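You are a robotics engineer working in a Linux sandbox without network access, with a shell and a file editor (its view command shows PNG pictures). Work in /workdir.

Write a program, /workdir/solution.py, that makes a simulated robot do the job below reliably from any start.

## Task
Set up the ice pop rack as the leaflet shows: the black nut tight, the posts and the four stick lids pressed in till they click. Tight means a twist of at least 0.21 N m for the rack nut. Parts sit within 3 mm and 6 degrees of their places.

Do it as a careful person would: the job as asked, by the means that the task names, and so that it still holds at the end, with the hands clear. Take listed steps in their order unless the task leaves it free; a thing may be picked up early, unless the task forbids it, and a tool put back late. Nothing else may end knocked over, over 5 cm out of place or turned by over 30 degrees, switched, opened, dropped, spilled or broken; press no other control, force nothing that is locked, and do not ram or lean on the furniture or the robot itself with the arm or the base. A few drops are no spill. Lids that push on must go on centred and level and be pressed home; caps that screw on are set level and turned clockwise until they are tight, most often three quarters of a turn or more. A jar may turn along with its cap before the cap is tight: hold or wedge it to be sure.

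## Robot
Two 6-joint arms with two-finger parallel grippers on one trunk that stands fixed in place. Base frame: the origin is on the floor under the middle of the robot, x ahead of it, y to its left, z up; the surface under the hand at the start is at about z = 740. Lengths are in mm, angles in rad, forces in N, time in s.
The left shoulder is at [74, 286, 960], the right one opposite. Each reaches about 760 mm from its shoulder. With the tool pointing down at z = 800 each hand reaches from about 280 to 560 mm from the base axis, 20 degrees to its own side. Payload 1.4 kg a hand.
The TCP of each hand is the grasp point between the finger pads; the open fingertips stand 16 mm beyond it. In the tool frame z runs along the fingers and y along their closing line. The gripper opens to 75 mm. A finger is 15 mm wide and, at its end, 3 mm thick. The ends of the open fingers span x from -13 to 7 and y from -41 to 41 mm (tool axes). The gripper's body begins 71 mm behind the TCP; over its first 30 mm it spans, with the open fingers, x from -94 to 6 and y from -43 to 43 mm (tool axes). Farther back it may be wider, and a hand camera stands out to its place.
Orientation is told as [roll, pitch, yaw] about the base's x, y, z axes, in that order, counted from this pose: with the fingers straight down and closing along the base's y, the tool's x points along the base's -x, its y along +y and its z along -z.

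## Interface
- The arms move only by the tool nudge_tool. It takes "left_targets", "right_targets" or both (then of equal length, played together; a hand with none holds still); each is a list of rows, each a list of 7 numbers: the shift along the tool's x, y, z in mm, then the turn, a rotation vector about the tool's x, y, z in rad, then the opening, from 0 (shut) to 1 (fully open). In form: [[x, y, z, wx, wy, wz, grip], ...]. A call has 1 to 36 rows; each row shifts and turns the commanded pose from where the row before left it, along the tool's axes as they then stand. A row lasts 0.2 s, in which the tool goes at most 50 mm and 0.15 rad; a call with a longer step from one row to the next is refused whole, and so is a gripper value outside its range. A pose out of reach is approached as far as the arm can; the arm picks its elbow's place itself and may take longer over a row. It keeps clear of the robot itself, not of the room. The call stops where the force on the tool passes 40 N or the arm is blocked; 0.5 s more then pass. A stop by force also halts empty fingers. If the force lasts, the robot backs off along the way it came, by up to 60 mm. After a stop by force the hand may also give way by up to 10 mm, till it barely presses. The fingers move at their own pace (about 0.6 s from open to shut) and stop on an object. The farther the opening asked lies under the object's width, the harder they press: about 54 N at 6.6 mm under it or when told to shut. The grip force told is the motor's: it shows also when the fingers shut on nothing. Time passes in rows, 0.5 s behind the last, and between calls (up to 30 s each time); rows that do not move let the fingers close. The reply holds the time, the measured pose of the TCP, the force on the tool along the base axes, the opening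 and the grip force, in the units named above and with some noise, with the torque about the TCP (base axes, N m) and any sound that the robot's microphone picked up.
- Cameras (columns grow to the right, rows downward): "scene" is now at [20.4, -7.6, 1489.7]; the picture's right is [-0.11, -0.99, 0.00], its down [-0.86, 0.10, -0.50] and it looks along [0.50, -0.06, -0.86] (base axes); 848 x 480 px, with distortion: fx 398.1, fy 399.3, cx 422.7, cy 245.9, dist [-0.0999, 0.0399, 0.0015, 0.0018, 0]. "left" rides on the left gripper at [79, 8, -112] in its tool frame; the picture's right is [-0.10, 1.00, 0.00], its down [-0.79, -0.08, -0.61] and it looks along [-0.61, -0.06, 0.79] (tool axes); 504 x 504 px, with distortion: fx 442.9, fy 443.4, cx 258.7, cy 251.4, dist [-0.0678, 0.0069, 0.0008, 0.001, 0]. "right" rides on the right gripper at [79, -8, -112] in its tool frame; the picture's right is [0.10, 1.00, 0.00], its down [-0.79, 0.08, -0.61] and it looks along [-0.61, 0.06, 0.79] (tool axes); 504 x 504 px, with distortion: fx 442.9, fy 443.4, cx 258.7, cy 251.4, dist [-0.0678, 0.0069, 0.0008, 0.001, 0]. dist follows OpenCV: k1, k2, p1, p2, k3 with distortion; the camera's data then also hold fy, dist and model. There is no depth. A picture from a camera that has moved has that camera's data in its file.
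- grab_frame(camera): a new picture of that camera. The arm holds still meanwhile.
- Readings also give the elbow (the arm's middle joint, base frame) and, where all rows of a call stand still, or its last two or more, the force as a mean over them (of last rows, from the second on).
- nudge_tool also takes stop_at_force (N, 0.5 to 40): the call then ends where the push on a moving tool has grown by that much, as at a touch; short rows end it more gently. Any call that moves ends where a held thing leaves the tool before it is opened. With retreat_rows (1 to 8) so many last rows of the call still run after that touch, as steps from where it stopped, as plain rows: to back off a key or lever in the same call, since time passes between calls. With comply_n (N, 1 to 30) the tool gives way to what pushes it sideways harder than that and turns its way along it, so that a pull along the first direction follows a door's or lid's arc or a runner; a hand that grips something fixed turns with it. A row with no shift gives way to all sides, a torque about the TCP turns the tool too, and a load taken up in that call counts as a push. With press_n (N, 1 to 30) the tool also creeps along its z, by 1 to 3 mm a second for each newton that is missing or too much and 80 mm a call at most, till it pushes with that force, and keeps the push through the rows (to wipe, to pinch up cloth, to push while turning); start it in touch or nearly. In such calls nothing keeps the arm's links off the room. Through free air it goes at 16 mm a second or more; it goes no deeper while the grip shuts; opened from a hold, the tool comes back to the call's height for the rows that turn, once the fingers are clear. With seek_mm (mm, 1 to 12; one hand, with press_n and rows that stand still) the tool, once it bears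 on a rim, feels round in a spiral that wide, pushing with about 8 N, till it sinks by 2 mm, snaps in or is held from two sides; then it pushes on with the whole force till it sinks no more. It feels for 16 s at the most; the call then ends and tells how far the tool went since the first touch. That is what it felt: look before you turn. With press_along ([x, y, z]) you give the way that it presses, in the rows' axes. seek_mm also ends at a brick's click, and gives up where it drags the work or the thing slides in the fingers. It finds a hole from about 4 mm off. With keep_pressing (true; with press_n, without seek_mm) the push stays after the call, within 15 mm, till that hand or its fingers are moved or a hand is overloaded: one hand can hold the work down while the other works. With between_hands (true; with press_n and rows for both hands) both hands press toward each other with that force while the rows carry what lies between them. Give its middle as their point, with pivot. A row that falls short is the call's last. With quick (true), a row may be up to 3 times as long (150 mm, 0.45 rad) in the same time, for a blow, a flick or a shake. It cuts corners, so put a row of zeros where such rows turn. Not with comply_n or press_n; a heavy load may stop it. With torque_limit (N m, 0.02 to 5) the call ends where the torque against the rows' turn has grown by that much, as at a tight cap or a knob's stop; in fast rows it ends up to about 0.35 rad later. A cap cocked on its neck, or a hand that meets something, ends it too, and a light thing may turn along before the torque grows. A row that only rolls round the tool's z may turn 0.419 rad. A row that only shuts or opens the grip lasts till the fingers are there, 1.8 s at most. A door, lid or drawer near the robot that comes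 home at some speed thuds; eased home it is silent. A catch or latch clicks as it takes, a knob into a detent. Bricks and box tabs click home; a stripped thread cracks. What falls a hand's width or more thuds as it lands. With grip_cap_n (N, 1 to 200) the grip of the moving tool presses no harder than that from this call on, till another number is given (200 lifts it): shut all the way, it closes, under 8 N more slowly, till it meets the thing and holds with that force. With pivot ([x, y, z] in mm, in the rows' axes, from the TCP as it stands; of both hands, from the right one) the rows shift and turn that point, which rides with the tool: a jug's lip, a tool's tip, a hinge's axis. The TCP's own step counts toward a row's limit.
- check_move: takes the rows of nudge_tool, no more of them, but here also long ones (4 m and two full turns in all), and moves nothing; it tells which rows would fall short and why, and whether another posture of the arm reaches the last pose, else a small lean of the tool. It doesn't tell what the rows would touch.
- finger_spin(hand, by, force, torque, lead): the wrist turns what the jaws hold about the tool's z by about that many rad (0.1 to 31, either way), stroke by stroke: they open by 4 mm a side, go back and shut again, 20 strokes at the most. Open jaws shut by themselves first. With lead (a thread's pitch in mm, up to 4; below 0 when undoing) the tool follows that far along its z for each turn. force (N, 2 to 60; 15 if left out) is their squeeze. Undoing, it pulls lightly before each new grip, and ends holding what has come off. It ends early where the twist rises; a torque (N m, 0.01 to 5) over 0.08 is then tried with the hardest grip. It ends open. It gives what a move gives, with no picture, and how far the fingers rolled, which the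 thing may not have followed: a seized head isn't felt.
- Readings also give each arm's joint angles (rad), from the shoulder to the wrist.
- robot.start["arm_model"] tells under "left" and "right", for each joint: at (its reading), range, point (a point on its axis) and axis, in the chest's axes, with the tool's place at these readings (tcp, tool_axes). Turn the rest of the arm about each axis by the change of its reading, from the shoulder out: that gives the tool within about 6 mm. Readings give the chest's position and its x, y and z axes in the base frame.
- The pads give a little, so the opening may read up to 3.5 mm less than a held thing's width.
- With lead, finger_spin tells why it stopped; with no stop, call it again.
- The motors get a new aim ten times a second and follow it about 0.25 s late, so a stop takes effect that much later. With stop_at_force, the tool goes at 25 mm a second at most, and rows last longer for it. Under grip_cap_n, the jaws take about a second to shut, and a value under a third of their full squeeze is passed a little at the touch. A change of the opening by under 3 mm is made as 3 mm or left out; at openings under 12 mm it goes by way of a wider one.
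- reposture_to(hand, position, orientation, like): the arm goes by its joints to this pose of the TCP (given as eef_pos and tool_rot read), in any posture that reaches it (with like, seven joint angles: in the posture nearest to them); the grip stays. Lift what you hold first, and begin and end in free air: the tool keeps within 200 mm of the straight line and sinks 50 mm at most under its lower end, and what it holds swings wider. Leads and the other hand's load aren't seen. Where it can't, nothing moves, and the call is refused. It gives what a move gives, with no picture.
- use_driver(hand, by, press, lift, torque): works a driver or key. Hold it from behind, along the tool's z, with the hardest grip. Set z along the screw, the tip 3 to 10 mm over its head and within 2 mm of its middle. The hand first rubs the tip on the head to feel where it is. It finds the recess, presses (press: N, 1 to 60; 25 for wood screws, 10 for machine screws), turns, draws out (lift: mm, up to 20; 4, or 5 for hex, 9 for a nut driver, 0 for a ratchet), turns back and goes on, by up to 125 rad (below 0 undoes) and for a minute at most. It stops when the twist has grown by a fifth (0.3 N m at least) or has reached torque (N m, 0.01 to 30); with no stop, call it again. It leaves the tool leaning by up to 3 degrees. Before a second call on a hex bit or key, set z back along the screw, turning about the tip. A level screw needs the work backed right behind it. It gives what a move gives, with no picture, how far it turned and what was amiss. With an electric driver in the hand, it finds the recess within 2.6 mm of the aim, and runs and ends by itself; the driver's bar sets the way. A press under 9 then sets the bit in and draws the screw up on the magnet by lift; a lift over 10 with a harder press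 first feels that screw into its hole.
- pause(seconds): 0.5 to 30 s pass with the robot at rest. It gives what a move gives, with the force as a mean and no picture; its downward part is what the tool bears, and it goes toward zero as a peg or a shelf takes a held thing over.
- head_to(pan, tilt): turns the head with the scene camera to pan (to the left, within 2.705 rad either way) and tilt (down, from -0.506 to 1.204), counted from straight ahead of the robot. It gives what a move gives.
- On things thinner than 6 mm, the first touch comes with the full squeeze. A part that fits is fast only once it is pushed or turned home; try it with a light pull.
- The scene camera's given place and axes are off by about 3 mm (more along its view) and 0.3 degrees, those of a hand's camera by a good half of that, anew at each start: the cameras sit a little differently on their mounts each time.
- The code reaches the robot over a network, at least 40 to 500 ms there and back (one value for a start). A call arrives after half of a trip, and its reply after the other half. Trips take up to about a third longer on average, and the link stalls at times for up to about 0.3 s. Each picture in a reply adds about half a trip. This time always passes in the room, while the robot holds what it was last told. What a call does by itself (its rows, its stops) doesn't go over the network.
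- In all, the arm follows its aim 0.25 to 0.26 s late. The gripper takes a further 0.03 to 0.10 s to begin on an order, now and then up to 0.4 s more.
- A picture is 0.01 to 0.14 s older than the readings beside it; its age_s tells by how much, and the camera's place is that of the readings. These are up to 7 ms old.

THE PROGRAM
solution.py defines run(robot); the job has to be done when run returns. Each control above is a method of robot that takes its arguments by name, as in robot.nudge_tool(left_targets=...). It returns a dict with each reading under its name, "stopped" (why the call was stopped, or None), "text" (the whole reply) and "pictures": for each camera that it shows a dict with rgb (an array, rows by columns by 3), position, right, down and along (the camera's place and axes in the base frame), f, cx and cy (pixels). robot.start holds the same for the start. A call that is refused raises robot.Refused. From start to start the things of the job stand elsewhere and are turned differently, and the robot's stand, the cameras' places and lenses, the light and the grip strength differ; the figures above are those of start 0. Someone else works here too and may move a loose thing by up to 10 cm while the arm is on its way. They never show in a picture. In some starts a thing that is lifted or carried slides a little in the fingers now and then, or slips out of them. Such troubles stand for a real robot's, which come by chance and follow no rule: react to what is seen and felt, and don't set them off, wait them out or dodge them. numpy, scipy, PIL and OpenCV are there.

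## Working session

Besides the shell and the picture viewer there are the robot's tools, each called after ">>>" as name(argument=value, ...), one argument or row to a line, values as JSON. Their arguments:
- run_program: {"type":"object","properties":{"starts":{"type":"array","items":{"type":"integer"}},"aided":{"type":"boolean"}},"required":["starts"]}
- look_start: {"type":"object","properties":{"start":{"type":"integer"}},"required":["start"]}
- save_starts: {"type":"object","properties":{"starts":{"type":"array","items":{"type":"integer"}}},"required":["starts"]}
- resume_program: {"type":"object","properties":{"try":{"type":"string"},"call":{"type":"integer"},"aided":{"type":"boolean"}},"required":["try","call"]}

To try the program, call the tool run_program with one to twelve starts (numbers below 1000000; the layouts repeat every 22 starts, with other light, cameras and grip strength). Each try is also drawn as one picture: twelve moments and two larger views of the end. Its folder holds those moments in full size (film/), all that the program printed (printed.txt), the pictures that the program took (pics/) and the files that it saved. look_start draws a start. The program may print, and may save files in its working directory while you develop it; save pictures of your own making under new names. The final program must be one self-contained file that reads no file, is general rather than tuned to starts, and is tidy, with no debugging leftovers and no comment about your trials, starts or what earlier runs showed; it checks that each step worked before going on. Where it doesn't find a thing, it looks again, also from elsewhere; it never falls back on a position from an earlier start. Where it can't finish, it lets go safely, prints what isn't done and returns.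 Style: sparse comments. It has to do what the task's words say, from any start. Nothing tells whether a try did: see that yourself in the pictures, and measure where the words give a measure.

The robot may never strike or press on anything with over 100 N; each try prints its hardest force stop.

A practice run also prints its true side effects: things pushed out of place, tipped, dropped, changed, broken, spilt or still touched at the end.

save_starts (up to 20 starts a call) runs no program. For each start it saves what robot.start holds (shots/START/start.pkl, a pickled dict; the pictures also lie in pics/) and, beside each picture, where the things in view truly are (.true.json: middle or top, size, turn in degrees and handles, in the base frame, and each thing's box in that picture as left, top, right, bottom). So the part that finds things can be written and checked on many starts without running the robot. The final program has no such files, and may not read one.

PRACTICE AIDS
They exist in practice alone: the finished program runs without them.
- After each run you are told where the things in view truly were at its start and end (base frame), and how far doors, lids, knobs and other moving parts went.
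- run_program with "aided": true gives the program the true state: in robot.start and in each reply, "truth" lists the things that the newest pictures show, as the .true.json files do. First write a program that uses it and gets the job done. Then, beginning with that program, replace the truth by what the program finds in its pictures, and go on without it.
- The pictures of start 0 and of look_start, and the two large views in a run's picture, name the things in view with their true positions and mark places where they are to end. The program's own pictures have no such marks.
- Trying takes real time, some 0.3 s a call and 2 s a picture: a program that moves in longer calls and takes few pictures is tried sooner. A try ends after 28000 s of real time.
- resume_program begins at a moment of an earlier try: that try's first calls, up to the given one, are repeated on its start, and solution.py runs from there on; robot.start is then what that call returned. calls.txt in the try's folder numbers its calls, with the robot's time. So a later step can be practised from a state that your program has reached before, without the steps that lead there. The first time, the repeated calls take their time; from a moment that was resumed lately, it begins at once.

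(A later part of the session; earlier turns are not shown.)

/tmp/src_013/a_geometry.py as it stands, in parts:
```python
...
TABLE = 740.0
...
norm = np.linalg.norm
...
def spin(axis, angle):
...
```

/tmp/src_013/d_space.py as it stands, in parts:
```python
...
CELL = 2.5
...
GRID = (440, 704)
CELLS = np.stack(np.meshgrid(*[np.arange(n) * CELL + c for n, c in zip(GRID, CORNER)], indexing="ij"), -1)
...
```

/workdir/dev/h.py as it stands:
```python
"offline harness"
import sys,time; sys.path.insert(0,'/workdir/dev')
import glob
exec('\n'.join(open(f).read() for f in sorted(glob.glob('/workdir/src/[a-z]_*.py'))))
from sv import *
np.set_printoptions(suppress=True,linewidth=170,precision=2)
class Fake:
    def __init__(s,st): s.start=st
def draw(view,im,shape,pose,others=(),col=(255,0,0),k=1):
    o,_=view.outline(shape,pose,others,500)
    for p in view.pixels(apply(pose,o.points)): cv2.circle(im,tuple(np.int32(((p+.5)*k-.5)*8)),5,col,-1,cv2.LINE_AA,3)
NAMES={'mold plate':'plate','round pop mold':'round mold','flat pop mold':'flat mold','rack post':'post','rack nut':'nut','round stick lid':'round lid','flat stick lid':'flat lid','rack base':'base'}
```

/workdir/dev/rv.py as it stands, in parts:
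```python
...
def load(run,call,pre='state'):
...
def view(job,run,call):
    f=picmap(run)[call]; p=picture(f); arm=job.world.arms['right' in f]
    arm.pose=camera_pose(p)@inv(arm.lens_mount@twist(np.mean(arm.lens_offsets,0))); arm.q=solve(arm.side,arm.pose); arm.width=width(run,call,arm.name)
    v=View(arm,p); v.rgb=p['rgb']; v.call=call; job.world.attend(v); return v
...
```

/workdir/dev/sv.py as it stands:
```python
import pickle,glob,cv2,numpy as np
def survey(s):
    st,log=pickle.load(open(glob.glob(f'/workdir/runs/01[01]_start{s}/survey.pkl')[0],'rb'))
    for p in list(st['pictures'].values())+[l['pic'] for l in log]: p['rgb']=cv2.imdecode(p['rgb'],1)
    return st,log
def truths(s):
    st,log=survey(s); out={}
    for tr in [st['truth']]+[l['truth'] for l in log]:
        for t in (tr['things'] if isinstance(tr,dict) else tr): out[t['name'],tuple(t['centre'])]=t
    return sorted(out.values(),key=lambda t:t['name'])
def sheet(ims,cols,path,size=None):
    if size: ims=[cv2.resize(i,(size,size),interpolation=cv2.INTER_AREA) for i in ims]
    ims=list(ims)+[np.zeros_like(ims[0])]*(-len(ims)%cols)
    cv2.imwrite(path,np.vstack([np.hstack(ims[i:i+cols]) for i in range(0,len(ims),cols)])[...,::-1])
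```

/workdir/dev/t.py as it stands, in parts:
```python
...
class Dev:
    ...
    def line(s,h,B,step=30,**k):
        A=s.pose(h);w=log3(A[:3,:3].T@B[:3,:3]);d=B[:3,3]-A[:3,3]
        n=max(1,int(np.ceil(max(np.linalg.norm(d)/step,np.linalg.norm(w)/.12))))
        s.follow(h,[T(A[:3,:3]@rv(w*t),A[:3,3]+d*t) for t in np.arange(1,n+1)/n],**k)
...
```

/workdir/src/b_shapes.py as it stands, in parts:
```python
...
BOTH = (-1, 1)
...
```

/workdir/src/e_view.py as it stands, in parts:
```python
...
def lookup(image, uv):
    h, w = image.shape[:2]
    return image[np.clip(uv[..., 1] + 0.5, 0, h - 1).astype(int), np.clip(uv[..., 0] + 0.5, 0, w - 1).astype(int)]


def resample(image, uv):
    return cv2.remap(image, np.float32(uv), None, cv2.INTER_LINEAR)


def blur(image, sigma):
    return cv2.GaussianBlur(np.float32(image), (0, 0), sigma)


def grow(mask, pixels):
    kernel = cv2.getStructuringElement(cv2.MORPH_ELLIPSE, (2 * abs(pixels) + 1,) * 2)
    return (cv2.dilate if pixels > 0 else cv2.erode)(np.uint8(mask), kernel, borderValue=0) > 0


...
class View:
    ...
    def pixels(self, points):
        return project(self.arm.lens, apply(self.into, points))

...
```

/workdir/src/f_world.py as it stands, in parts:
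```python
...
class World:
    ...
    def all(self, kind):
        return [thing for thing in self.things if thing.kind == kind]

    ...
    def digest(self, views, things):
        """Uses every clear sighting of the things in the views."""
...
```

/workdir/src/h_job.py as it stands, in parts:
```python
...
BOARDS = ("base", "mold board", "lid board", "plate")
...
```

```bash
cd /workdir && cat src/b_shapes.py dev/rv.py dev/tail.py dev/ed.py
```

```text
# ---------------------------------------------------------------- shapes

RING = 24

# A prism or cone along z; a section is a radius or (half length, half width, corner radius).
Block = namedtuple("Block", "z0 z1 section top x y hole", defaults=(None, 0.0, 0.0, False))


def half_sizes(section):
    return np.array((section,) * 3 if np.isscalar(section) else section, float)


def ring(section):
    a, b, r = half_sizes(section)
    n = RING // 4
    if a == b == r:
        t, a, b, r = (np.arange(n) + 0.5) / n * np.pi / 2, *[r * 1.005] * 3
    else:
        t = np.linspace(0, np.pi / 2, n)
    quarter = np.c_[a - r + r * np.cos(t), b - r + r * np.sin(t)]
    return np.vstack([quarter, quarter[::-1] * [-1, 1], -quarter, quarter[::-1] * [1, -1]])


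def moved(blocks, x, z):
    return [b._replace(z0=b.z0 + z, z1=b.z1 + z, x=b.x + x) for b in blocks]


def hole(z0, z1, section, x=0.0, y=0.0):
    return Block(z0, z1, section, None, x, y, True)


def tube(z0, z1, outer, inner, x=0.0, y=0.0):
    return [Block(z0, z1, outer, None, x, y), hole(z0, z1, inner, x, y)]


Outline = namedtuple("Outline", "points tangents middles weights holes")


class Shape:
    def __init__(self, blocks, squeeze=np.eye(3)):
        self.blocks, self.roughness = blocks, 0.3
        self.holes = np.array([b.hole for b in blocks])
        self.rings = np.array([
            [np.c_[ring(section) + (b.x, b.y), np.full(RING, z)]
             for z, section in ((b.z0, b.section), (b.z1, b.top or b.section))]
            for b in blocks
        ]) @ squeeze
        low, high = self.rings[:, 0], self.rings[:, 1]
        sides = unit(np.cross(np.roll(low + high, -1, 1) - low - high, high - low))
        caps = np.broadcast_to([[0, 0, -1.0], [0, 0, 1.0]], (len(blocks), 2, 3))
        self.normals = np.concatenate([sides, caps], 1)
        self.offsets = np.c_[(sides * low).sum(-1), -low[:, 0, Z], high[:, 0, Z]]
        self.middles = self.rings.mean((1, 2))
        self.radii = norm(self.rings - self.middles[:, None, None], axis=-1).max((1, 2))
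        self.hulls = self.rings[~self.holes].reshape(-1, 2 * RING, 3)
        self.corners = self.hulls.reshape(-1, 3)
        self.middle = (self.corners.min(0) + self.corners.max(0)) / 2
        self.radius = norm(self.corners - self.middle, axis=1).max()

    def hides(self, points, eye):
        """Which points the shape hides from the eye."""
        rays = eye - points
        to_middle = self.middles - points[:, None]
        along = np.maximum(np.einsum("nsk,nk->ns", to_middle, unit(rays)), 0)
        n, s = np.nonzero(((to_middle**2).sum(-1) - along**2 < self.radii**2) & ~self.holes)
        height = np.einsum("mfk,mk->mf", self.normals[s], points[n]) - self.offsets[s] + 0.1
        slope = np.einsum("mfk,mk->mf", self.normals[s], rays[n])
        t = -height / np.where(np.abs(slope) < 1e-9, 1e-9, slope)
        enters = np.where(slope < 0, t, 0).max(1, initial=0)
        hidden = np.zeros(len(points), bool)
        hidden[n[enters < np.where(slope < 0, 1, t).min(1, initial=1)]] = True
        return hidden

    def clearance(self, balls):
        """Roughly how far the balls stay from each solid block."""
        solid = ~self.holes
        heights = np.einsum("sfk,...nk->...nsf", self.normals[solid], balls[..., :3]) - self.offsets[solid]
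        return (heights.max(-1) - balls[..., 3:]).min(-2)

    def outline(self, eye, step):
        """Points on the edges that face the eye, step rad apart; creases weigh less than contours."""
        front = self.normals @ eye > self.offsets
        sides, caps, solid = front[:, None, :RING], front[:, RING:, None], ~self.holes[:, None, None]
        rims = np.where(solid, np.where(sides & caps, 0.4, sides | caps), 1.0 * caps)
        uprights = (sides != np.roll(sides, 1, -1)) & solid
        weights = np.concatenate([rims, uprights], 1)
        starts = np.concatenate([self.rings, self.rings[:, :1]], 1)[weights > 0]
        ends = np.concatenate([np.roll(self.rings, -1, 2), self.rings[:, 1:]], 1)[weights > 0]
        lengths = norm(unit(starts - eye) - unit(ends - eye), axis=1)
        total = np.cumsum(lengths)
        marks = np.arange(step / 2, total[-1], step)
        e = np.searchsorted(total, marks)
        points = ends[e] + (starts - ends)[e] * ((total[e] - marks) / lengths[e])[:, None]
        block = np.nonzero(weights)[0][e]
        middles = np.where(self.holes[block, None], 2 * points - self.rings[block, 1].mean(1), self.middles[block])
        return Outline(points, unit(ends - starts)[e], middles, weights[weights > 0][e], self.holes[block])

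    @cached_property
    def slices(self):
        """The blocks cut into short pieces."""
        pieces = []
        for low, high in self.rings[~self.holes]:
            cuts = np.linspace(low, high, int((high[0, Z] - low[0, Z]) / 9) + 2)
            pieces += [np.vstack(pair) for pair in zip(cuts, cuts[1:])]
        return np.array(pieces)

    @cached_property
    def balls(self):
        """Small balls (x, y, z, radius) on the skin."""
        points = []
        for piece in self.slices.reshape(-1, RING, 3):
            for a, b in zip(piece, np.roll(piece, -1, 0)):
                points += list(np.linspace(a, b, int(norm(b - a) / 8) + 1, endpoint=False))
        points = np.array(points)
        points = points[np.unique(np.round(points / 10), axis=0, return_index=True)[1]]
        return np.c_[points, np.full(len(points), 1.0)]


BOTH = (-1, 1)
POST_X, ROUND_X, FLAT_X = 142.0, 54.0, 103.0
BOARD, REST = 7.7, 14.0
HOLDERS = ((0.0, -80.0), (-50.0, -80.0))
TUBES = [(36.0 * s, 48.0 * t) for s in BOTH for t in BOTH]

SHAPES = {kind: Shape(blocks) for kind, blocks in {
    "base": [Block(0, BOARD, (165, 55, 14.4)), Block(BOARD, 88, 7.7), Block(88, 106, 3.9)]
    + [b for s in BOTH for b in tube(BOARD, 21, 12, 6.4, s * POST_X)],
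    "plate": tube(0, 5, (156, 28, 8.7), 4.5) + [
        hole(0, 5, section, s * x) for s in BOTH
        for x, section in ((POST_X, 4.9), (ROUND_X, 16.5), (FLAT_X, (11.5, 20.3, 0.3)))],
    "plate rest": [Block(0, 5, (100, 6, 0.3))] + [Block(0, REST, (5, 28, 0.3), x=80 * s) for s in BOTH],
    "mold board": [Block(0, BOARD, (80, 125, 12.4))]
    + [b for s in BOTH for b in tube(BOARD, 29.6, 19, 15.8, 39 * s, 79.2)]
    + [b for s in BOTH for b in tube(BOARD, 29.6, (14, 23, 0.3), (10, 19, 0.3), 38 * s)]
    + [b for at in HOLDERS for b in tube(BOARD, 19.5, 9.5, 6.5, *at)],
    "lid board": [Block(0, BOARD, (75, 95, 12))] + [b for at in TUBES for b in tube(BOARD, 66, 10.9, 6.3, *at)],
    "post": [Block(0, 11, 5.9), Block(11, 78, 8.8), Block(78, 86.6, 4.4), Block(86.6, 88, 4.4, 3.1)],
    "nut": tube(0, 5, 9, 4.2) + tube(5, 22, 14.4, 4.2),
    "round mold": [Block(0, 76, 12.5, 16.5), *tube(76, 88, 20, 14)],
    "flat mold": [Block(0, 76, (8, 16.9, 3.5), (11.4, 19.8, 3.5)), *tube(76, 88, (15, 23.7, 5.7), (8.8, 17.6, 0.6))],
    "round lid": [Block(-49.7, 1.2, 3.1), Block(1.2, 7.1, 13), Block(7.1, 10.9, 20.9), Block(10.9, 50, 7)],
    "flat lid": [Block(-49.6, 1.2, (1.5, 5, 0.6)), Block(1.2, 7.1, (7.7, 16.9, 0.6)),
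                 Block(7.1, 11, (15.9, 24.8, 6.9)), Block(11, 49.8, (3.9, 8.9, 2.5))],
}.items()}
SHAPES["nut"].roughness = 0.6  # its lobes are left out

TINTS = {"nut": "black", "round mold": "pink", "flat mold": "teal", "round lid": "yellow", "flat lid": "orange",
         "post": "grey"}

# Places on the base, in the leaflet's order: x and z when seated, how far above that the part is let go, the
# heights above that at which it has to find an opening, and the height under which it counts as in.
Seat = namedtuple("Seat", "xs z drop gates stall")
SEATS = {
    "post": Seat((-POST_X, POST_X), 10, 2.5, (8.5,), 4),
    "plate": Seat((0.0,), 88, 0, (18, 9.5), 3.5),
    "nut": Seat((0.0,), 93, 7, (6,), 4.5),
    "round mold": Seat((-ROUND_X, ROUND_X), 17, 8, (68,), 20),
    "flat mold": Seat((-FLAT_X, FLAT_X), 17, 8, (68,), 20),
    "round lid": Seat((-ROUND_X, ROUND_X), 97.9, 2, (55, 4), 1.5),
    "flat lid": Seat((-FLAT_X, FLAT_X), 97.9, 2, (55, 4), 1.5),
}
CLICKING = ("post", "round lid", "flat lid")


def rack_shape(seated):
    return Shape(SHAPES["base"].blocks + [b for kind, x in seated for b in moved(SHAPES[kind].blocks, x, SEATS[kind].z)])


@cache
def held_shape(kind, width):
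    """A flat lid gives while it is held by the edges of its handle."""
    if kind == "flat lid" and 12 < width < 17:
        return Shape(SHAPES[kind].blocks, np.diag([1, width / 17, 1]))
    return SHAPES[kind]


def is_round(kind):
    return np.isscalar(SHAPES[kind].blocks[0].section)


def on_plane(kind, pose):
    return shift(z=-apply(pose, SHAPES[kind].corners)[:, Z].min()) @ pose


@cache
def rests(kind):
    """The poses in which a part can rest on the plane z = 0."""
    poses = []
    for face in spin(Z, np.array([0.0] if is_round(kind) else [0, np.pi / 2])):
        corners = apply(face, SHAPES[kind].corners)
        profile = cv2.convexHull(np.float32(corners[:, [X, Z]]))[:, 0]
        for a, b in zip(profile, np.roll(profile, -1, 0)):
            if norm(b - a) > 15 and a[0] + b[0] > -0.1:
                poses.append(on_plane(kind, spin(Y, np.arctan2(*(b - a)[::-1])) @ face))
    return poses


def headings(kind, rest, count):
    """The turns about the vertical that make a resting part look different."""
    turns = np.arange(count) * 2 * np.pi / count
    return turns if abs(rest[Z, Z]) < 0.99 else turns[:1 if is_round(kind) else count // 2]


@cache
def attitudes(kind, tumbled):
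    """Poses of a part on the plane z = 0 in all headings: at rest, or also tumbled against something."""
    poses = list(rests(kind))
    if tumbled:
        leans, rolls = lattice(rad(np.arange(20, 170, 20)), np.arange(1 if is_round(kind) else 4) * np.pi / 4)
        poses += [on_plane(kind, pose) for pose in spin(Y, leans) @ spin(Z, rolls)]
    return np.array([spin(Z, turn) @ pose for pose in poses for turn in headings(kind, pose, 24)])


# A finger from its tip back: z, x of its back edge, thickness. Its front edge is at x = 8.
FINGER = np.array([(16, -7, 3), (10, -13, 4.5), (0, -22, 7), (-20, -40, 12.5), (-38, -65, 18), (-50, -100, 22),
                   (-62, -100, 26)], float)
PAD = np.array([0.0, 0.0, 10.0])


def finger_balls():
    balls = []
    for z in (14.5, 10, 4, -3, -12, -23, -36, -51):
        back, thickness = (np.interp(-z, -FINGER[:, 0], FINGER[:, k]) for k in (1, 2))
        r = thickness / 2
        count = int((8 - back) / max(7, 2 * r)) + 2
        balls += [(x, r, z, r) for x in np.linspace(back + r, 8 - r, count)]
    return np.array(balls)


FINGER_BALLS = finger_balls()
HAND_BALLS = np.array(
    [(x, y, -74, 12) for x in (-84, -63, -42, -21, -1) for y in (-35, -12, 12, 35)]
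    + [(-44, 0, z, 31) for z in (-112, -140, -170)] + [(-80, y, -98, 15) for y in (-18, 18)]
    + [(x, 0, -122, 9) for x in (0, 20, 40, 60)] + [(88, 0, -122, 9)], float)
ARM_BALLS = ((2, (150, 0, 55), 34), (2, (200, 0, 60), 34), (3, (0, 0, 0), 42), (3, (66, 0, -WRIST_DROP), 36))


def hand_balls(width):
    finger = FINGER_BALLS + [0, width / 2, 0, 0]
    return np.vstack([finger, finger * [1, -1, 1, 1], HAND_BALLS])


def carry(pose, balls):
    points = apply(pose, balls[:, :3])
    return np.concatenate([points, np.broadcast_to(balls[:, 3:], points.shape[:-1] + (1,))], -1)


"rebuild views of a run: job = load(run, state); v = view(job, run, call)"
from h import *
import json, re, os, pickle
def picmap(run):
    calls=[int(l.split()[0]) for l in open(f'/workdir/runs/{run}/calls.txt') if 'grab_frame' in l]
    files=sorted(f for f in glob.glob(f'/workdir/runs/{run}/pics/*.png') if '/000_' not in f)
    assert len(calls)==len(files),(len(calls),len(files))
    return dict(zip(calls,files))
def picture(f):
    p=json.load(open(f[:-3]+'json')); p['rgb']=cv2.imread(f)[...,::-1].copy(); return p
def width(run,call,name):
    w=75.
    for l in open(f'/workdir/runs/{run}/log.txt'):
        m=re.match(r'\s*(\d+) +\S+ +- (.) .* w ([\d.]+)',l)
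        if m and int(m[1])<call and m[2]==name[0]: w=float(m[3])
    return w
def load(run,call,pre='state'):
    st=pickle.load(open(f'/workdir/runs/{run}/{pre}_{call:04d}.pkl','rb'))
    start={'pictures':{n:picture(f'/workdir/runs/{run}/pics/000_{n}.png') for n in ('left','right')}}
    for n in ('left','right'): start.update({n+'_eef_pos':[300,0,950],n+'_tool_rot':[0,0,0],n+'_ft_force':[0,0,0],n+'_torque':[0,0,0],n+'_grip_width':75})
    job=Job(Fake(start)); w=job.world
    for a,d in zip(w.arms,st['arms']): a.__dict__.update(d)
    w.covariance,w.seated,w.lost=np.float64(st['cov']),st['seated'],st['lost']
    if 'scenery' in st: w.scenery=np.float32(st['scenery'])+740
    w.things=[Thing(*t[:3]) for t in st['things']]
    for t,rec in zip(w.things,st['things']):
        if len(rec)>3 and rec[3]: t.holder=w.arms[rec[3]=='right']; t.holder.held=t
    if w.things: w.rack.shape=rack_shape(w.seated)
    return job
def view(job,run,call):
    f=picmap(run)[call]; p=picture(f); arm=job.world.arms['right' in f]
    arm.pose=camera_pose(p)@inv(arm.lens_mount@twist(np.mean(arm.lens_offsets,0))); arm.q=solve(arm.side,arm.pose); arm.width=width(run,call,arm.name)
    v=View(arm,p); v.rgb=p['rgb']; v.call=call; job.world.attend(v); return v
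def show(items,path='/tmp/m.png',cols=3):
    ims=[]
    for v,poses in items:
        im=v.rgb[:400].copy()
        for k,(shape,pose) in enumerate(poses): draw(v,im,shape,pose,col=[(255,0,0),(0,0,255),(0,200,0),(255,255,0)][k%4])
        cv2.putText(im,str(v.call),(5,392),0,.8,(255,255,0),2); ims.append(im)
    sheet(ims,min(cols,len(ims)),path)


# ================= development only =================
import os, pickle, time, traceback
np.set_printoptions(suppress=True, linewidth=200, precision=1)
_S = dict(calls=0, t=0.0, looks=0, depth=0)
_F = open("log.txt", "w", buffering=1)
def L(*a): print("%3d %5.1f" % (_S["calls"], _S["t"]), "  " * _S["depth"], *a, file=_F)
def _name(a):
    if isinstance(a, Thing): return "%s%s l%.0f" % (a.kind, a.middle(), np.degrees(lean(a.place())))
    if isinstance(a, Arm): return a.name
    if isinstance(a, Plan): return "%s %s w%.0f pitch%.0f skew%d cost%.1f" % (_name(a.thing), a.arm.name, a.width, np.degrees(np.arccos(-a.grasp[2, 2])), a.skew, a.cost)
    if isinstance(a, Berth): return "%s%s l%.0f" % (a.host.kind if a.host else "table", a.pose[:3, 3], np.degrees(lean(a.pose)))
    if isinstance(a, np.ndarray): return str(a.shape)
    return str(a)[:40]
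def _wrap(cls, name):
    f = getattr(cls, name)
    def g(self, *a, **k):
        L("%s.%s" % (cls.__name__[0], name), *map(_name, a)); _S["depth"] += 1
        try: return f(self, *a, **k)
        except Setback as e:
            if not hasattr(e, "told"): e.told = 1; L("!! SETBACK", e)
            raise
        finally: _S["depth"] -= 1
    setattr(cls, name, g)
for _n in "survey scan pick put lower press set_down let_go screw tighten install make_room check".split(): _wrap(Job, _n)
_wrap(World, "lose")
class _Robot:
    def __init__(s, r): s.r, s.start, s.Refused = r, r.start, r.Refused
    def __getattr__(s, n):
        def call(**k):
            _S["calls"] += 1; r = getattr(s.r, n)(**k); _S["t"] = r.get("time", 0); _S["reply"] = r
            if "truth" in r: _S["truth"] = r["truth"]
            return r
        return call
_play = Arm.play
def play(self, poses, **o):
    self.heard, old = "", self.heard; ok = _play(self, poses, **o)
    t = self.tool(); d = untwist(self.command @ inv(self.pose))[3:]
    L("-", self.name[0], len(poses), "at", t[:3, 3], "lag", self.command[:3, 3] - self.pose[:3, 3], np.degrees(d), "F", self.force, "Tz %.2f w %.1f" % (self.torque[2], self.width),
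      *(["held", self.held.place()[:3, 3]] if self.held else []), *(["%s=%s" % (k[:6], v) for k, v in o.items()]), self.heard, self.stopped[:150])
    self.heard = old + self.heard
    return ok
Arm.play = play
_look, _regain = World.look, World.regain
def regain(self, view, thing, old):
    p = thing.middle(); r = _regain(self, view, thing, old)
    if r: L("  regained", thing.kind, thing.middle() - p, "was %.2f" % old.score)
    else: _S["bad"].append("%s %.2f/%.2f" % (thing.kind, old.score, old.share))
    return r
def look(self, arm):
    t0 = time.process_time(); _S["bad"] = []; before = {t: inv(arm.tool()) @ t.place() for t in self.things}
    v = _look(self, arm); _S["looks"] += 1; im = np.array(_S["reply"]["pictures"][arm.name]["rgb"])[:400].copy()
    for t in self.things:
        if t.holder in (None, arm):
            o, _ = v.outline(t.shape, t.place(), self.in_front(v, t.shape, t.place(), t), 150)
            for p in v.pixels(apply(t.place(), o.points)): cv2.circle(im, tuple(np.int32(p * 8)), 5, (255, 0, 0) if t in v.used else (0, 0, 255), -1, cv2.LINE_AA, 3)
    os.makedirs("ov", exist_ok=True); cv2.putText(im, str(_S["calls"]), (5, 392), 0, 0.8, (255, 255, 0), 2)
    cv2.imwrite("ov/%04d.jpg" % _S["calls"], im[..., ::-1], [cv2.IMWRITE_JPEG_QUALITY, 88])
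    L("look %.1fs" % (time.process_time() - t0), *["%s %.2f d%.1f;" % (t.kind, s, norm(apply(before[t], t.shape.middle) - apply(inv(arm.tool()), t.middle()))) for t, s in v.used.items()], *(["BAD", *_S["bad"]] if _S["bad"] else []))
    return v
World.look, World.regain = look, regain
_ARM = "error anchor command lead opening lens lens_mount lens_offsets held_width".split()
def _save(job):
    w = job.world
    pickle.dump(dict(arms=[{k: getattr(a, k) for k in _ARM} for a in w.arms], cov=w.covariance, scenery=np.float16(w.scenery - 740), seated=w.seated, lost=w.lost,
                     things=[(t.kind, t.pose, t.slot) for t in w.things]), open("state_%04d.pkl" % _S["calls"], "wb"))
    L("STATE", [(k, x) for k, x in w.seated][-1:], "cpu %.0f" % time.process_time())
def _load(robot, path):
    st = pickle.load(open(path, "rb")); robot.start = {**robot.start, "pictures": {n: a["lens"] for n, a in zip(("left", "right"), st["arms"])}}
    job = Job(robot); w = job.world
    for a, d in zip(w.arms, st["arms"]): a.__dict__.update(d)
    w.covariance, w.scenery, w.seated, w.lost = st["cov"], np.float32(st["scenery"]) + 740, st["seated"], st["lost"]
    w.things = [Thing(k, p, s) for k, p, s in st["things"]]; w.rack.shape = rack_shape(w.seated)
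    return job
_install, _survey = Job.install, Job.survey
def install(self, kind):
    _install(self, kind); _save(self)
def survey(self):
    _survey(self)
    for t in self.world.things: L("found", _name(t))
    _save(self)
Job.install, Job.survey = install, survey
_run = run
def run(robot):
    robot = _Robot(robot)
    try:
        if RESUME:
            _S["calls"] = int(RESUME[-8:-4]); job = _load(robot, RESUME)
            try: resumed(job)
            except Setback as e: print("Not done", e)
            job.persist(job.park)
        else: _run(robot)
    except Exception:
        L(traceback.format_exc()); print(traceback.format_exc()[-200:])
    L("END cpu %.0f looks %d rss %d" % (time.process_time(), _S["looks"], __import__("resource").getrusage(0).ru_maxrss / 1024))
def resumed(job):
    job.persist(job.make_room) if not job.world.seated else 0
    for kind in SEATS:
        for _ in job.world.open_seats(kind): job.persist(job.install, kind)
RESUME = None
B, C, D, E, F, G, H = ["/workdir/src/%s.py" % n for n in "b_shapes c_arm d_space e_view f_world g_plan h_job".split()]
A = "/workdir/src/a_geometry.py"
def sub(path, old, new):
    s = open(path).read(); assert s.count(old) == 1, (path, old, s.count(old))
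    open(path, "w").write(s.replace(old, new))
def cut(path, start, end, new):
    s = open(path).read(); assert s.count(start) == 1, (start, s.count(start)); a = s.index(start); b = s.index(end, a) if end else len(s)
    open(path, "w").write(s[:a] + new + s[b:])
```

```bash
cd /workdir/dev && cat r10.py; cat h.py | head -60; python r10.py 016_start4 77 114; ls ../runs | tail -12
```

```text
from rv import *
run=sys.argv[1]; pm=picmap(run); a,b=map(int,sys.argv[2:4]); ims=[]
for c in [c for c in pm if a<=c<=b][:12]:
    im=picture(pm[c])['rgb'][:380].copy(); cv2.putText(im,str(c),(5,372),0,.8,(255,255,0),2); ims.append(im)
sheet(ims,4,'/tmp/m.png'); im=cv2.imread('/tmp/m.png'); cv2.imwrite('/tmp/m.png',cv2.resize(im,None,fx=.8,fy=.8,interpolation=cv2.INTER_AREA))
"offline harness"
import sys,time; sys.path.insert(0,'/workdir/dev')
import glob
exec('\n'.join(open(f).read() for f in sorted(glob.glob('/workdir/src/[a-z]_*.py'))))
from sv import *
np.set_printoptions(suppress=True,linewidth=170,precision=2)
class Fake:
    def __init__(s,st): s.start=st
def draw(view,im,shape,pose,others=(),col=(255,0,0),k=1):
    o,_=view.outline(shape,pose,others,500)
    for p in view.pixels(apply(pose,o.points)): cv2.circle(im,tuple(np.int32(((p+.5)*k-.5)*8)),5,col,-1,cv2.LINE_AA,3)
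NAMES={'mold plate':'plate','round pop mold':'round mold','flat pop mold':'flat mold','rack post':'post','rack nut':'nut','round stick lid':'round lid','flat stick lid':'flat lid','rack base':'base'}
013_start2
013_start3
014_start1
015_start1
016_start10
016_start11
016_start4
016_start5
016_start6
016_start7
016_start8
016_start9
```

View /tmp/m.png

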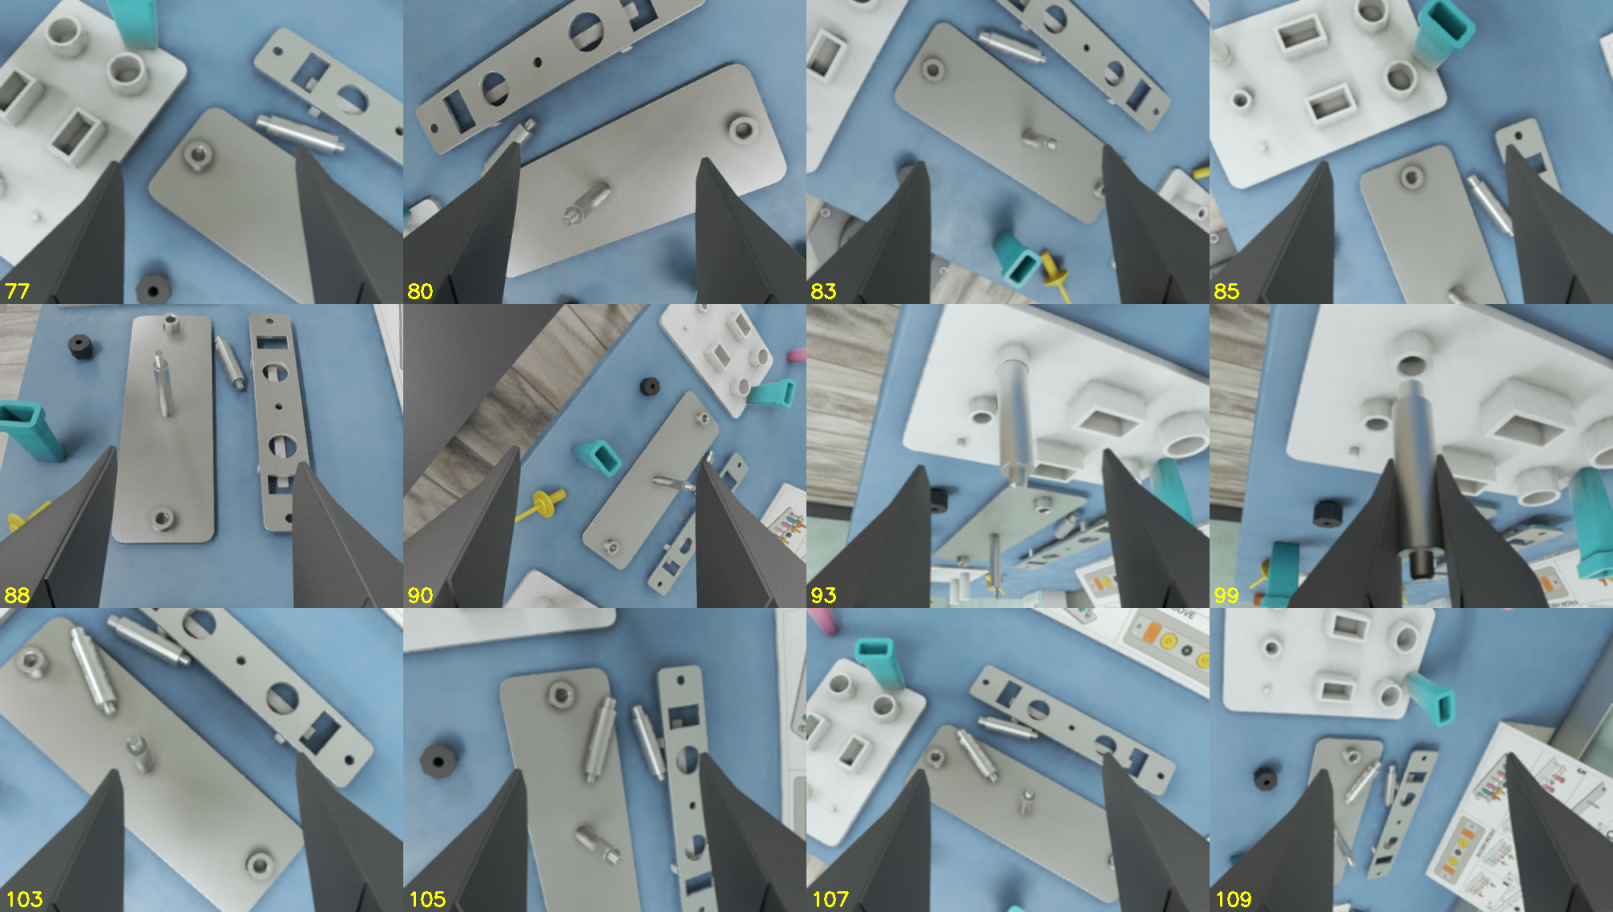

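```bash
cd /workdir && cat src/d_space.py | head -60; cat dev/v5.py; grep -nE "J.scan|look|SETBACK|W.lose|found" runs/016_start6/log.txt | sed -n 1,60p | cut -c1-170
```

```text
# ---------------------------------------------------------------- free space

CELL = 2.5
CORNER = np.array([-120.0, -880.0])
GRID = (440, 704)
CELLS = np.stack(np.meshgrid(*[np.arange(n) * CELL + c for n, c in zip(GRID, CORNER)], indexing="ij"), -1)
GROWTH = [cv2.getStructuringElement(shape, (3, 3)) for shape in (cv2.MORPH_RECT, cv2.MORPH_CROSS)]


def cell_of(points):
    index = ((points[..., :2] - CORNER) / CELL + 0.5).astype(np.int32)
    return np.clip(index[..., 0], 0, GRID[0] - 1), np.clip(index[..., 1], 0, GRID[1] - 1)


def robot_heights():
    x, y = CELLS[..., X], CELLS[..., Y]
    heights = np.full(GRID, TABLE, np.float32)
    heights[(x < 164) & (np.abs(y) < 460)] = 858
    heights[np.hypot(x - 60, np.abs(y) - 300) < 55] = 1010
    heights[np.hypot(x + 30, y) < 70] = 1600
    return heights


def blind_heights():
    """What to keep clear of before anything has been seen."""
    return np.maximum(robot_heights(), np.float32(np.where(CELLS[..., X] > 600, 1030, 880 * (CELLS[..., X] > 170))))


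def stamp(heights, shape, pose):
    """Raises the height map to the top of a shape."""
    pieces = apply(pose, shape.slices.reshape(-1, 3)).reshape(shape.slices.shape)
    layer = np.zeros(GRID, np.float32)
    for piece in pieces[np.argsort(pieces[..., Z].max(1))]:
        hull = cv2.convexHull(np.int32((piece[:, 1::-1] - CORNER[::-1]) / CELL * 16))
        cv2.fillConvexPoly(layer, hull, float(piece[:, Z].max()), shift=4)
    return np.maximum(heights, layer)


class Space:
    """A height map of the obstacles, grown sideways in steps of one cell."""

    def __init__(self, heights):
        levels = [np.int16(np.round(heights * 10))]
        for k in range(26):
            levels.append(cv2.dilate(levels[-1], GROWTH[k % 2]))
        self.levels = np.array(levels)

    def gap(self, balls, margin):
        """The least height of the balls over whatever lies within margin of them."""
        level = np.minimum((balls[..., 3] + margin) / CELL + 0.3, len(self.levels) - 1).astype(np.int32)
        return (balls[..., Z] - balls[..., 3] - self.levels[(level, *cell_of(balls))] / 10).min(-1)

    def in_sight(self, points, eyes):
        rise = np.array([12.0, 25, 40, 60, 80, 105, 130])[:, None]
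        rays = (eyes - points)[..., None, :]
        steps = points[..., None, :] + rays * rise / np.maximum(rays[..., Z:], 150)
        return (steps[..., Z] * 10 > self.levels[0][cell_of(steps)]).all(-1)

    def route(self, arm, goal, hand, rng):
        """Postures that lead the arm to goal, clear of the obstacles; None if there are none."""
from v2 import *
import v2
def evaluate(s):
    t0=time.time(); w,views=load(s); out=[]
    for kind in ('base','mold board','lid board','plate'):
        if not w.find_flat(kind,views): out.append('NO '+kind)
    if not w.all('base'): return w,views,out
    w.digest(views,w.things)
    for kind in list(TINTS)[:-1]: w.find(kind,views)
    T=[t for t in truths(s) if t['name'] not in('ice pop rack leaflet','plate rest','rack post') and NAMES.get(t['name'],t['name']) in SHAPES]
    b=w.all('base')[0]; tb=[t for t in T if t['name']=='rack base'][0]
    A=shift(*tb['centre'][:2],0)@spin(Z,(rad(tb['yaw'])-heading(b.pose)+np.pi/2)%np.pi-np.pi/2)@shift(*-b.middle()[:2],0)
    left=list(w.things); errs=[]
    for t in T:
        k=NAMES.get(t['name'],t['name']); c=[(norm(apply(A,x.middle())-t['centre']),i) for i,x in enumerate(left) if x.kind==k]
        if not c or min(c)[0]>30: out.append(f'MISS {k} {t["centre"]} {t["tilt"]}'); continue
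        x=left.pop(min(c)[1]); e=apply(A,x.middle())-t['centre']; dt=np.degrees(lean(x.pose))-t['tilt']; errs.append(norm(e))
        if norm(e)>9 or abs(dt)>5: out.append(f'{k} e{e.round(0)} tilt{dt:.0f} n{sum(x in v.used for v in views)}')
    out+=[f'EXTRA {x.kind} {x.middle().round()}' for x in left]
    return w,views,[f'{time.time()-t0:.0f}s med {np.median(errs):.1f}']+out
if __name__=='__main__':
    for s in map(int,sys.argv[1:]):
        w,views,out=evaluate(s); print(s,'; '.join(out),flush=True)
    if len(sys.argv)==2: show(w,views)
2:  0   0.0    J.scan (462, 3) 12
5:  3   0.0      look 0.2s
7:  5   0.0      look 0.1s
9:  7   0.0      look 0.1s
11:  9   0.0      look 0.1s
13: 11   0.0      look 0.1s
15: 13   0.0      look 0.1s
17: 15   0.0      look 0.1s
20: 18   0.0      look 0.1s
22: 20   0.0      look 0.1s
24: 22   0.0      look 0.1s
26: 24   0.0      look 0.1s
28: 26   0.0      look 0.1s
29: 26   0.0  found base[420.2  -0.4 793. ] l0
30: 26   0.0  found mold board[383.7 295.8 754.8] l0
31: 26   0.0  found lid board[ 415.5 -332.9  773. ] l0
32: 26   0.0  found plate[539.1 -13.7 756.5] l0
33: 26   0.0  found plate rest[539.1 -13.7 747. ] l0
34: 26   0.0  found nut[410.3 429.6 750.8] l0
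35: 26   0.0  found round mold[366.6 369.9 792.5] l0
36: 26   0.0  found round mold[276.5  20.  784.3] l0
37: 26   0.0  found flat mold[554.4 233.7 784.2] l0
38: 26   0.0  found flat mold[383.2 159.5 758.7] l83
39: 26   0.0  found round lid[ 342.3 -227.   757.9] l109
40: 26   0.0  found round lid[ 568.9 -207.6  761.5] l111
41: 26   0.0  found flat lid[ 554.1 -265.9  761.6] l107
42: 26   0.0  found flat lid[ 294.7 -375.2  759.4] l106
43: 26   0.0  found post[303.7 292.6 793.2] l0
44: 26   0.0  found post[301.7 342.6 793.2] l0
49: 28   0.0      look 0.5s base 0.67 d1.8; mold board 0.73 d3.2; flat mold 0.54 d3.3; post 0.77 d4.0; nut 0.76 d2.3;
50: 28   0.0      W.lose flat mold[382.3 159.5 759.5] l83
51: 28   0.0      !! SETBACK the flat mold lies otherwise than expected
54: 28   0.0    J.scan (35, 3) 2
57: 31   0.0      look 0.4s base 0.67 d0.7; mold board 0.85 d0.9; round mold 0.73 d0.6;
59: 33   0.0      look 0.4s base 0.78 d0.7; mold board 0.83 d0.7; post 0.60 d1.0;
62: 35   0.0      look 0.5s mold board 0.68 d1.1; flat mold 0.82 d1.2; round mold 0.88 d1.2; post 0.54 d1.2; post 0.71 d1.0; nut 0.76 d1.4;
68: 41   0.0      look 0.4s mold board 0.66 d0.2; round mold 0.82 d0.4; post 0.63 d0.7; post 0.69 d0.2;
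71: 42 126.0      !! SETBACK the left arm was stopped: stopped in row 5 (left hand): the held thing left the tool; the commanded pose is now the measured one
73: 42 126.0    W.lose post[402.6 172.5 848.9] l1
76: 43 127.2    J.scan (40, 3) 2
78: 45   0.0      look 0.3s base 0.78 d2.2; mold board 0.81 d2.0; flat mold 0.65 d2.5; flat mold 0.82 d2.1; round mold 0.82 d1.8; post 0.81 d1.7;
80: 48   0.0      look 0.3s base 0.83 d1.8; plate 0.64 d1.6; mold board 0.84 d1.3; flat mold 0.87 d1.7;
81: 48   0.0    J.scan (145, 3) 4
83: 50   0.0      look 0.3s mold board 0.74 d0.9; round mold 0.64 d0.9; post 0.66 d0.8; nut 0.87 d1.0;
85: 52   0.0      look 0.3s base 0.76 d1.3; plate 0.82 d1.6; mold board 0.83 d1.4; flat mold 0.83 d1.9; flat mold 0.81 d1.4;
88: 55   0.0      look 0.5s base 0.69 d0.4; plate 0.64 d0.7; mold board 0.61 d1.5; flat mold 0.82 d1.5; flat mold 0.81 d1.1; round mold 0.62 d1.7; round mold 0.70 d0.6; p
90: 57   0.0      look 0.3s base 0.82 d0.9; plate 0.79 d1.2; mold board 0.75 d1.7; flat mold 0.82 d1.9; flat mold 0.74 d1.3; round lid 0.81 d0.5; round mold 0.73 d0.7;
91: 57   0.0    J.scan (462, 3) 10
94: 60   0.0      look 0.4s base 0.87 d2.2; plate 0.76 d2.6; lid board 0.68 d2.3; flat lid 0.78 d2.6; flat lid 0.72 d2.2; round lid 0.87 d1.6; round lid 0.78 d2.7; round 
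96: 62   0.0      look 0.4s base 0.84 d2.7; plate 0.73 d3.4; lid board 0.73 d3.8; flat lid 0.76 d4.3; round lid 0.84 d3.0; round lid 0.81 d3.8; round mold 0.73 d2.0;
98: 64   0.0      look 0.3s base 0.75 d2.9; plate 0.60 d3.5; flat mold 0.92 d2.4; round mold 0.72 d2.2;
100: 66   0.0      look 0.2s mold board 0.81 d0.9; post 0.70 d0.8; nut 0.76 d0.8;
102: 68   0.0      look 0.2s mold board 0.83 d1.8; flat mold 0.81 d2.0;
104: 70   0.0      look 0.3s mold board 0.79 d0.5; round mold 0.66 d0.5; nut 0.86 d0.7;
106: 72   0.0      look 0.3s base 0.92 d3.7; plate 0.84 d4.0; lid board 0.73 d4.3; flat lid 0.78 d4.4; flat lid 0.72 d4.2; round lid 0.75 d4.3;
109: 75   0.0      look 0.4s base 0.94 d1.6; plate 0.77 d1.8; mold board 0.64 d2.0; flat mold 0.73 d2.1; flat mold 0.88 d1.8; round mold 0.62 d1.9; post 0.54 d1.8; nut 0.
111: 77   0.0      look 0.3s plate 0.71 d2.1; lid board 0.90 d1.8; flat lid 0.82 d3.4; round lid 0.83 d1.9;
113: 79   0.0      look 0.2s lid board 0.76 d1.1; flat lid 0.87 d0.9;
114: 79   0.0    J.scan (462, 3) 10
117: 82   0.0      look 0.3s base 0.70 d1.6; mold board 0.81 d1.0; flat mold 0.78 d1.4; flat mold 0.91 d1.3; round mold 0.74 d0.7; nut 0.84 d1.0;
```

```bash
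cd /workdir/dev && cat > s1.py <<'EOF'
from rv import *
def streaks(v, free, z):
    pts=np.dstack([CELLS,np.full(GRID,z)])
    uv=v.pixels(pts); rays=pts-v.eye
    ok=lookup(free,uv)&(rays[...,Z]<-0.6*norm(rays,axis=-1))
    gx,gy=np.gradient(resample(v.light,uv))
    f=np.dstack([gx*gx-gy*gy,2*gx*gy]); f=np.float32(f/(norm(f,axis=-1,keepdims=True)+C0**2)*ok[...,None])
    cells=np.mgrid[-16:17,-16:17].transpose(1,2,0)*CELL
    turns=np.arange(24)*np.pi/24; M=[]
    for t in turns:
        inside=(np.abs(cells@spin(Z,t)[:2,:2])<(33,10)).all(-1)
        M.append(cv2.filter2D(-f@np.float32([np.cos(2*t),np.sin(2*t)]),-1,np.float32(inside/inside.sum())))
    best,ang=np.max(M,0),np.argmax(M,0)
    peaks=np.argwhere((best==cv2.dilate(best,np.ones((9,9))))&(best>0.2))
    return sorted([(best[i,j],CELLS[i,j],turns[ang[i,j]]) for i,j in peaks],key=lambda a:-a[0])[:4]
C0=float(sys.argv[1]); ims=[]
for run,calls in (('016_start4',(77,80,83,88,103,105,107,109)),('016_start6',(45,48,50,52,55,57))):
    job=load(run,26); w=job.world
    for c in calls:
        v=view(job,run,c); w.digest([v],[t for t in w.things if t.kind in BOARDS])
        v.light=blur(cv2.cvtColor(np.float32(v.rgb)/255,cv2.COLOR_RGB2Lab)[...,0],1.0)
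        t0=time.time(); r=streaks(v,v.clear&grow(v.tints['grey'],1),TABLE+13)
        print(run,c,'%.2fs'%(time.time()-t0),[(round(float(m),2),*p.round(),round(np.degrees(t))) for m,p,t in r])
        im=v.rgb[:380].copy()
        for m,p,t in r:
            a,b=[tuple(np.int32(v.pixels(np.r_[p+s*33*np.array([np.cos(t),np.sin(t)]),TABLE+13]))) for s in BOTH]
            cv2.line(im,a,b,(255,0,0),1); cv2.putText(im,'%.2f'%m,a,0,.6,(255,255,0),2)
        ims.append(im)
sheet(ims,5,'/tmp/m.png'); im=cv2.imread('/tmp/m.png'); cv2.imwrite('/tmp/m.png',cv2.resize(im,None,fx=.7,fy=.7,interpolation=cv2.INTER_AREA))
EOF
python s1.py 3 | sed 's/np.float64//g'
```

```text
016_start4 77 0.80s [(0.61, (545.0), (130.0), 112), (0.39, (462.0), (248.0), 0), (0.35, (410.0), (290.0), 0), (0.35, (432.0), (290.0), 0)]
016_start4 80 0.68s [(0.32, (580.0), (135.0), 90), (0.32, (630.0), (138.0), 90), (0.29, (578.0), (162.0), 90), (0.29, (625.0), (85.0), 90)]
016_start4 83 0.70s [(0.72, (545.0), (130.0), 105), (0.35, (625.0), (-30.0), 90), (0.34, (625.0), (18.0), 90), (0.32, (565.0), (-228.0), 90)]
016_start4 88 0.78s [(0.69, (542.0), (132.0), 105), (0.44, (462.0), (78.0), 98), (0.33, (630.0), (135.0), 90), (0.31, (625.0), (22.0), 90)]
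016_start4 103 0.58s [(0.69, (558.0), (135.0), 105), (0.65, (502.0), (152.0), 60), (0.32, (625.0), (-30.0), 90), (0.31, (625.0), (5.0), 90)]
016_start4 105 0.57s [(0.77, (558.0), (135.0), 105), (0.63, (495.0), (152.0), 60), (0.43, (760.0), (225.0), 90), (0.42, (758.0), (65.0), 90)]
016_start4 107 0.62s [(0.79, (558.0), (135.0), 105), (0.63, (505.0), (155.0), 60), (0.44, (360.0), (252.0), 0), (0.43, (445.0), (255.0), 0)]
016_start4 109 0.55s [(0.68, (555.0), (140.0), 105), (0.6, (500.0), (135.0), 60), (0.41, (455.0), (218.0), 0), (0.41, (470.0), (218.0), 0)]
016_start6 45 0.53s [(0.66, (348.0), (185.0), 75), (0.4, (185.0), (232.0), 38), (0.38, (132.0), (-2.0), 90), (0.33, (172.0), (-25.0), 172)]
016_start6 48 0.73s [(0.66, (348.0), (180.0), 82), (0.32, (400.0), (242.0), 0), (0.32, (380.0), (242.0), 0), (0.31, (372.0), (275.0), 0)]
016_start6 50 0.68s [(0.44, (195.0), (292.0), 105), (0.36, (382.0), (265.0), 0), (0.35, (398.0), (265.0), 0), (0.31, (405.0), (325.0), 0)]
016_start6 52 0.65s [(0.62, (778.0), (240.0), 0), (0.43, (690.0), (158.0), 75), (0.35, (788.0), (165.0), 68), (0.35, (800.0), (180.0), 68)]
016_start6 55 0.76s [(0.42, (690.0), (145.0), 68), (0.41, (400.0), (210.0), 0), (0.4, (430.0), (218.0), 0), (0.39, (308.0), (208.0), 0)]
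016_start6 57 0.67s [(0.52, (305.0), (205.0), 0), (0.48, (348.0), (190.0), 82), (0.47, (345.0), (175.0), 82), (0.44, (142.0), (122.0), 90)]
```

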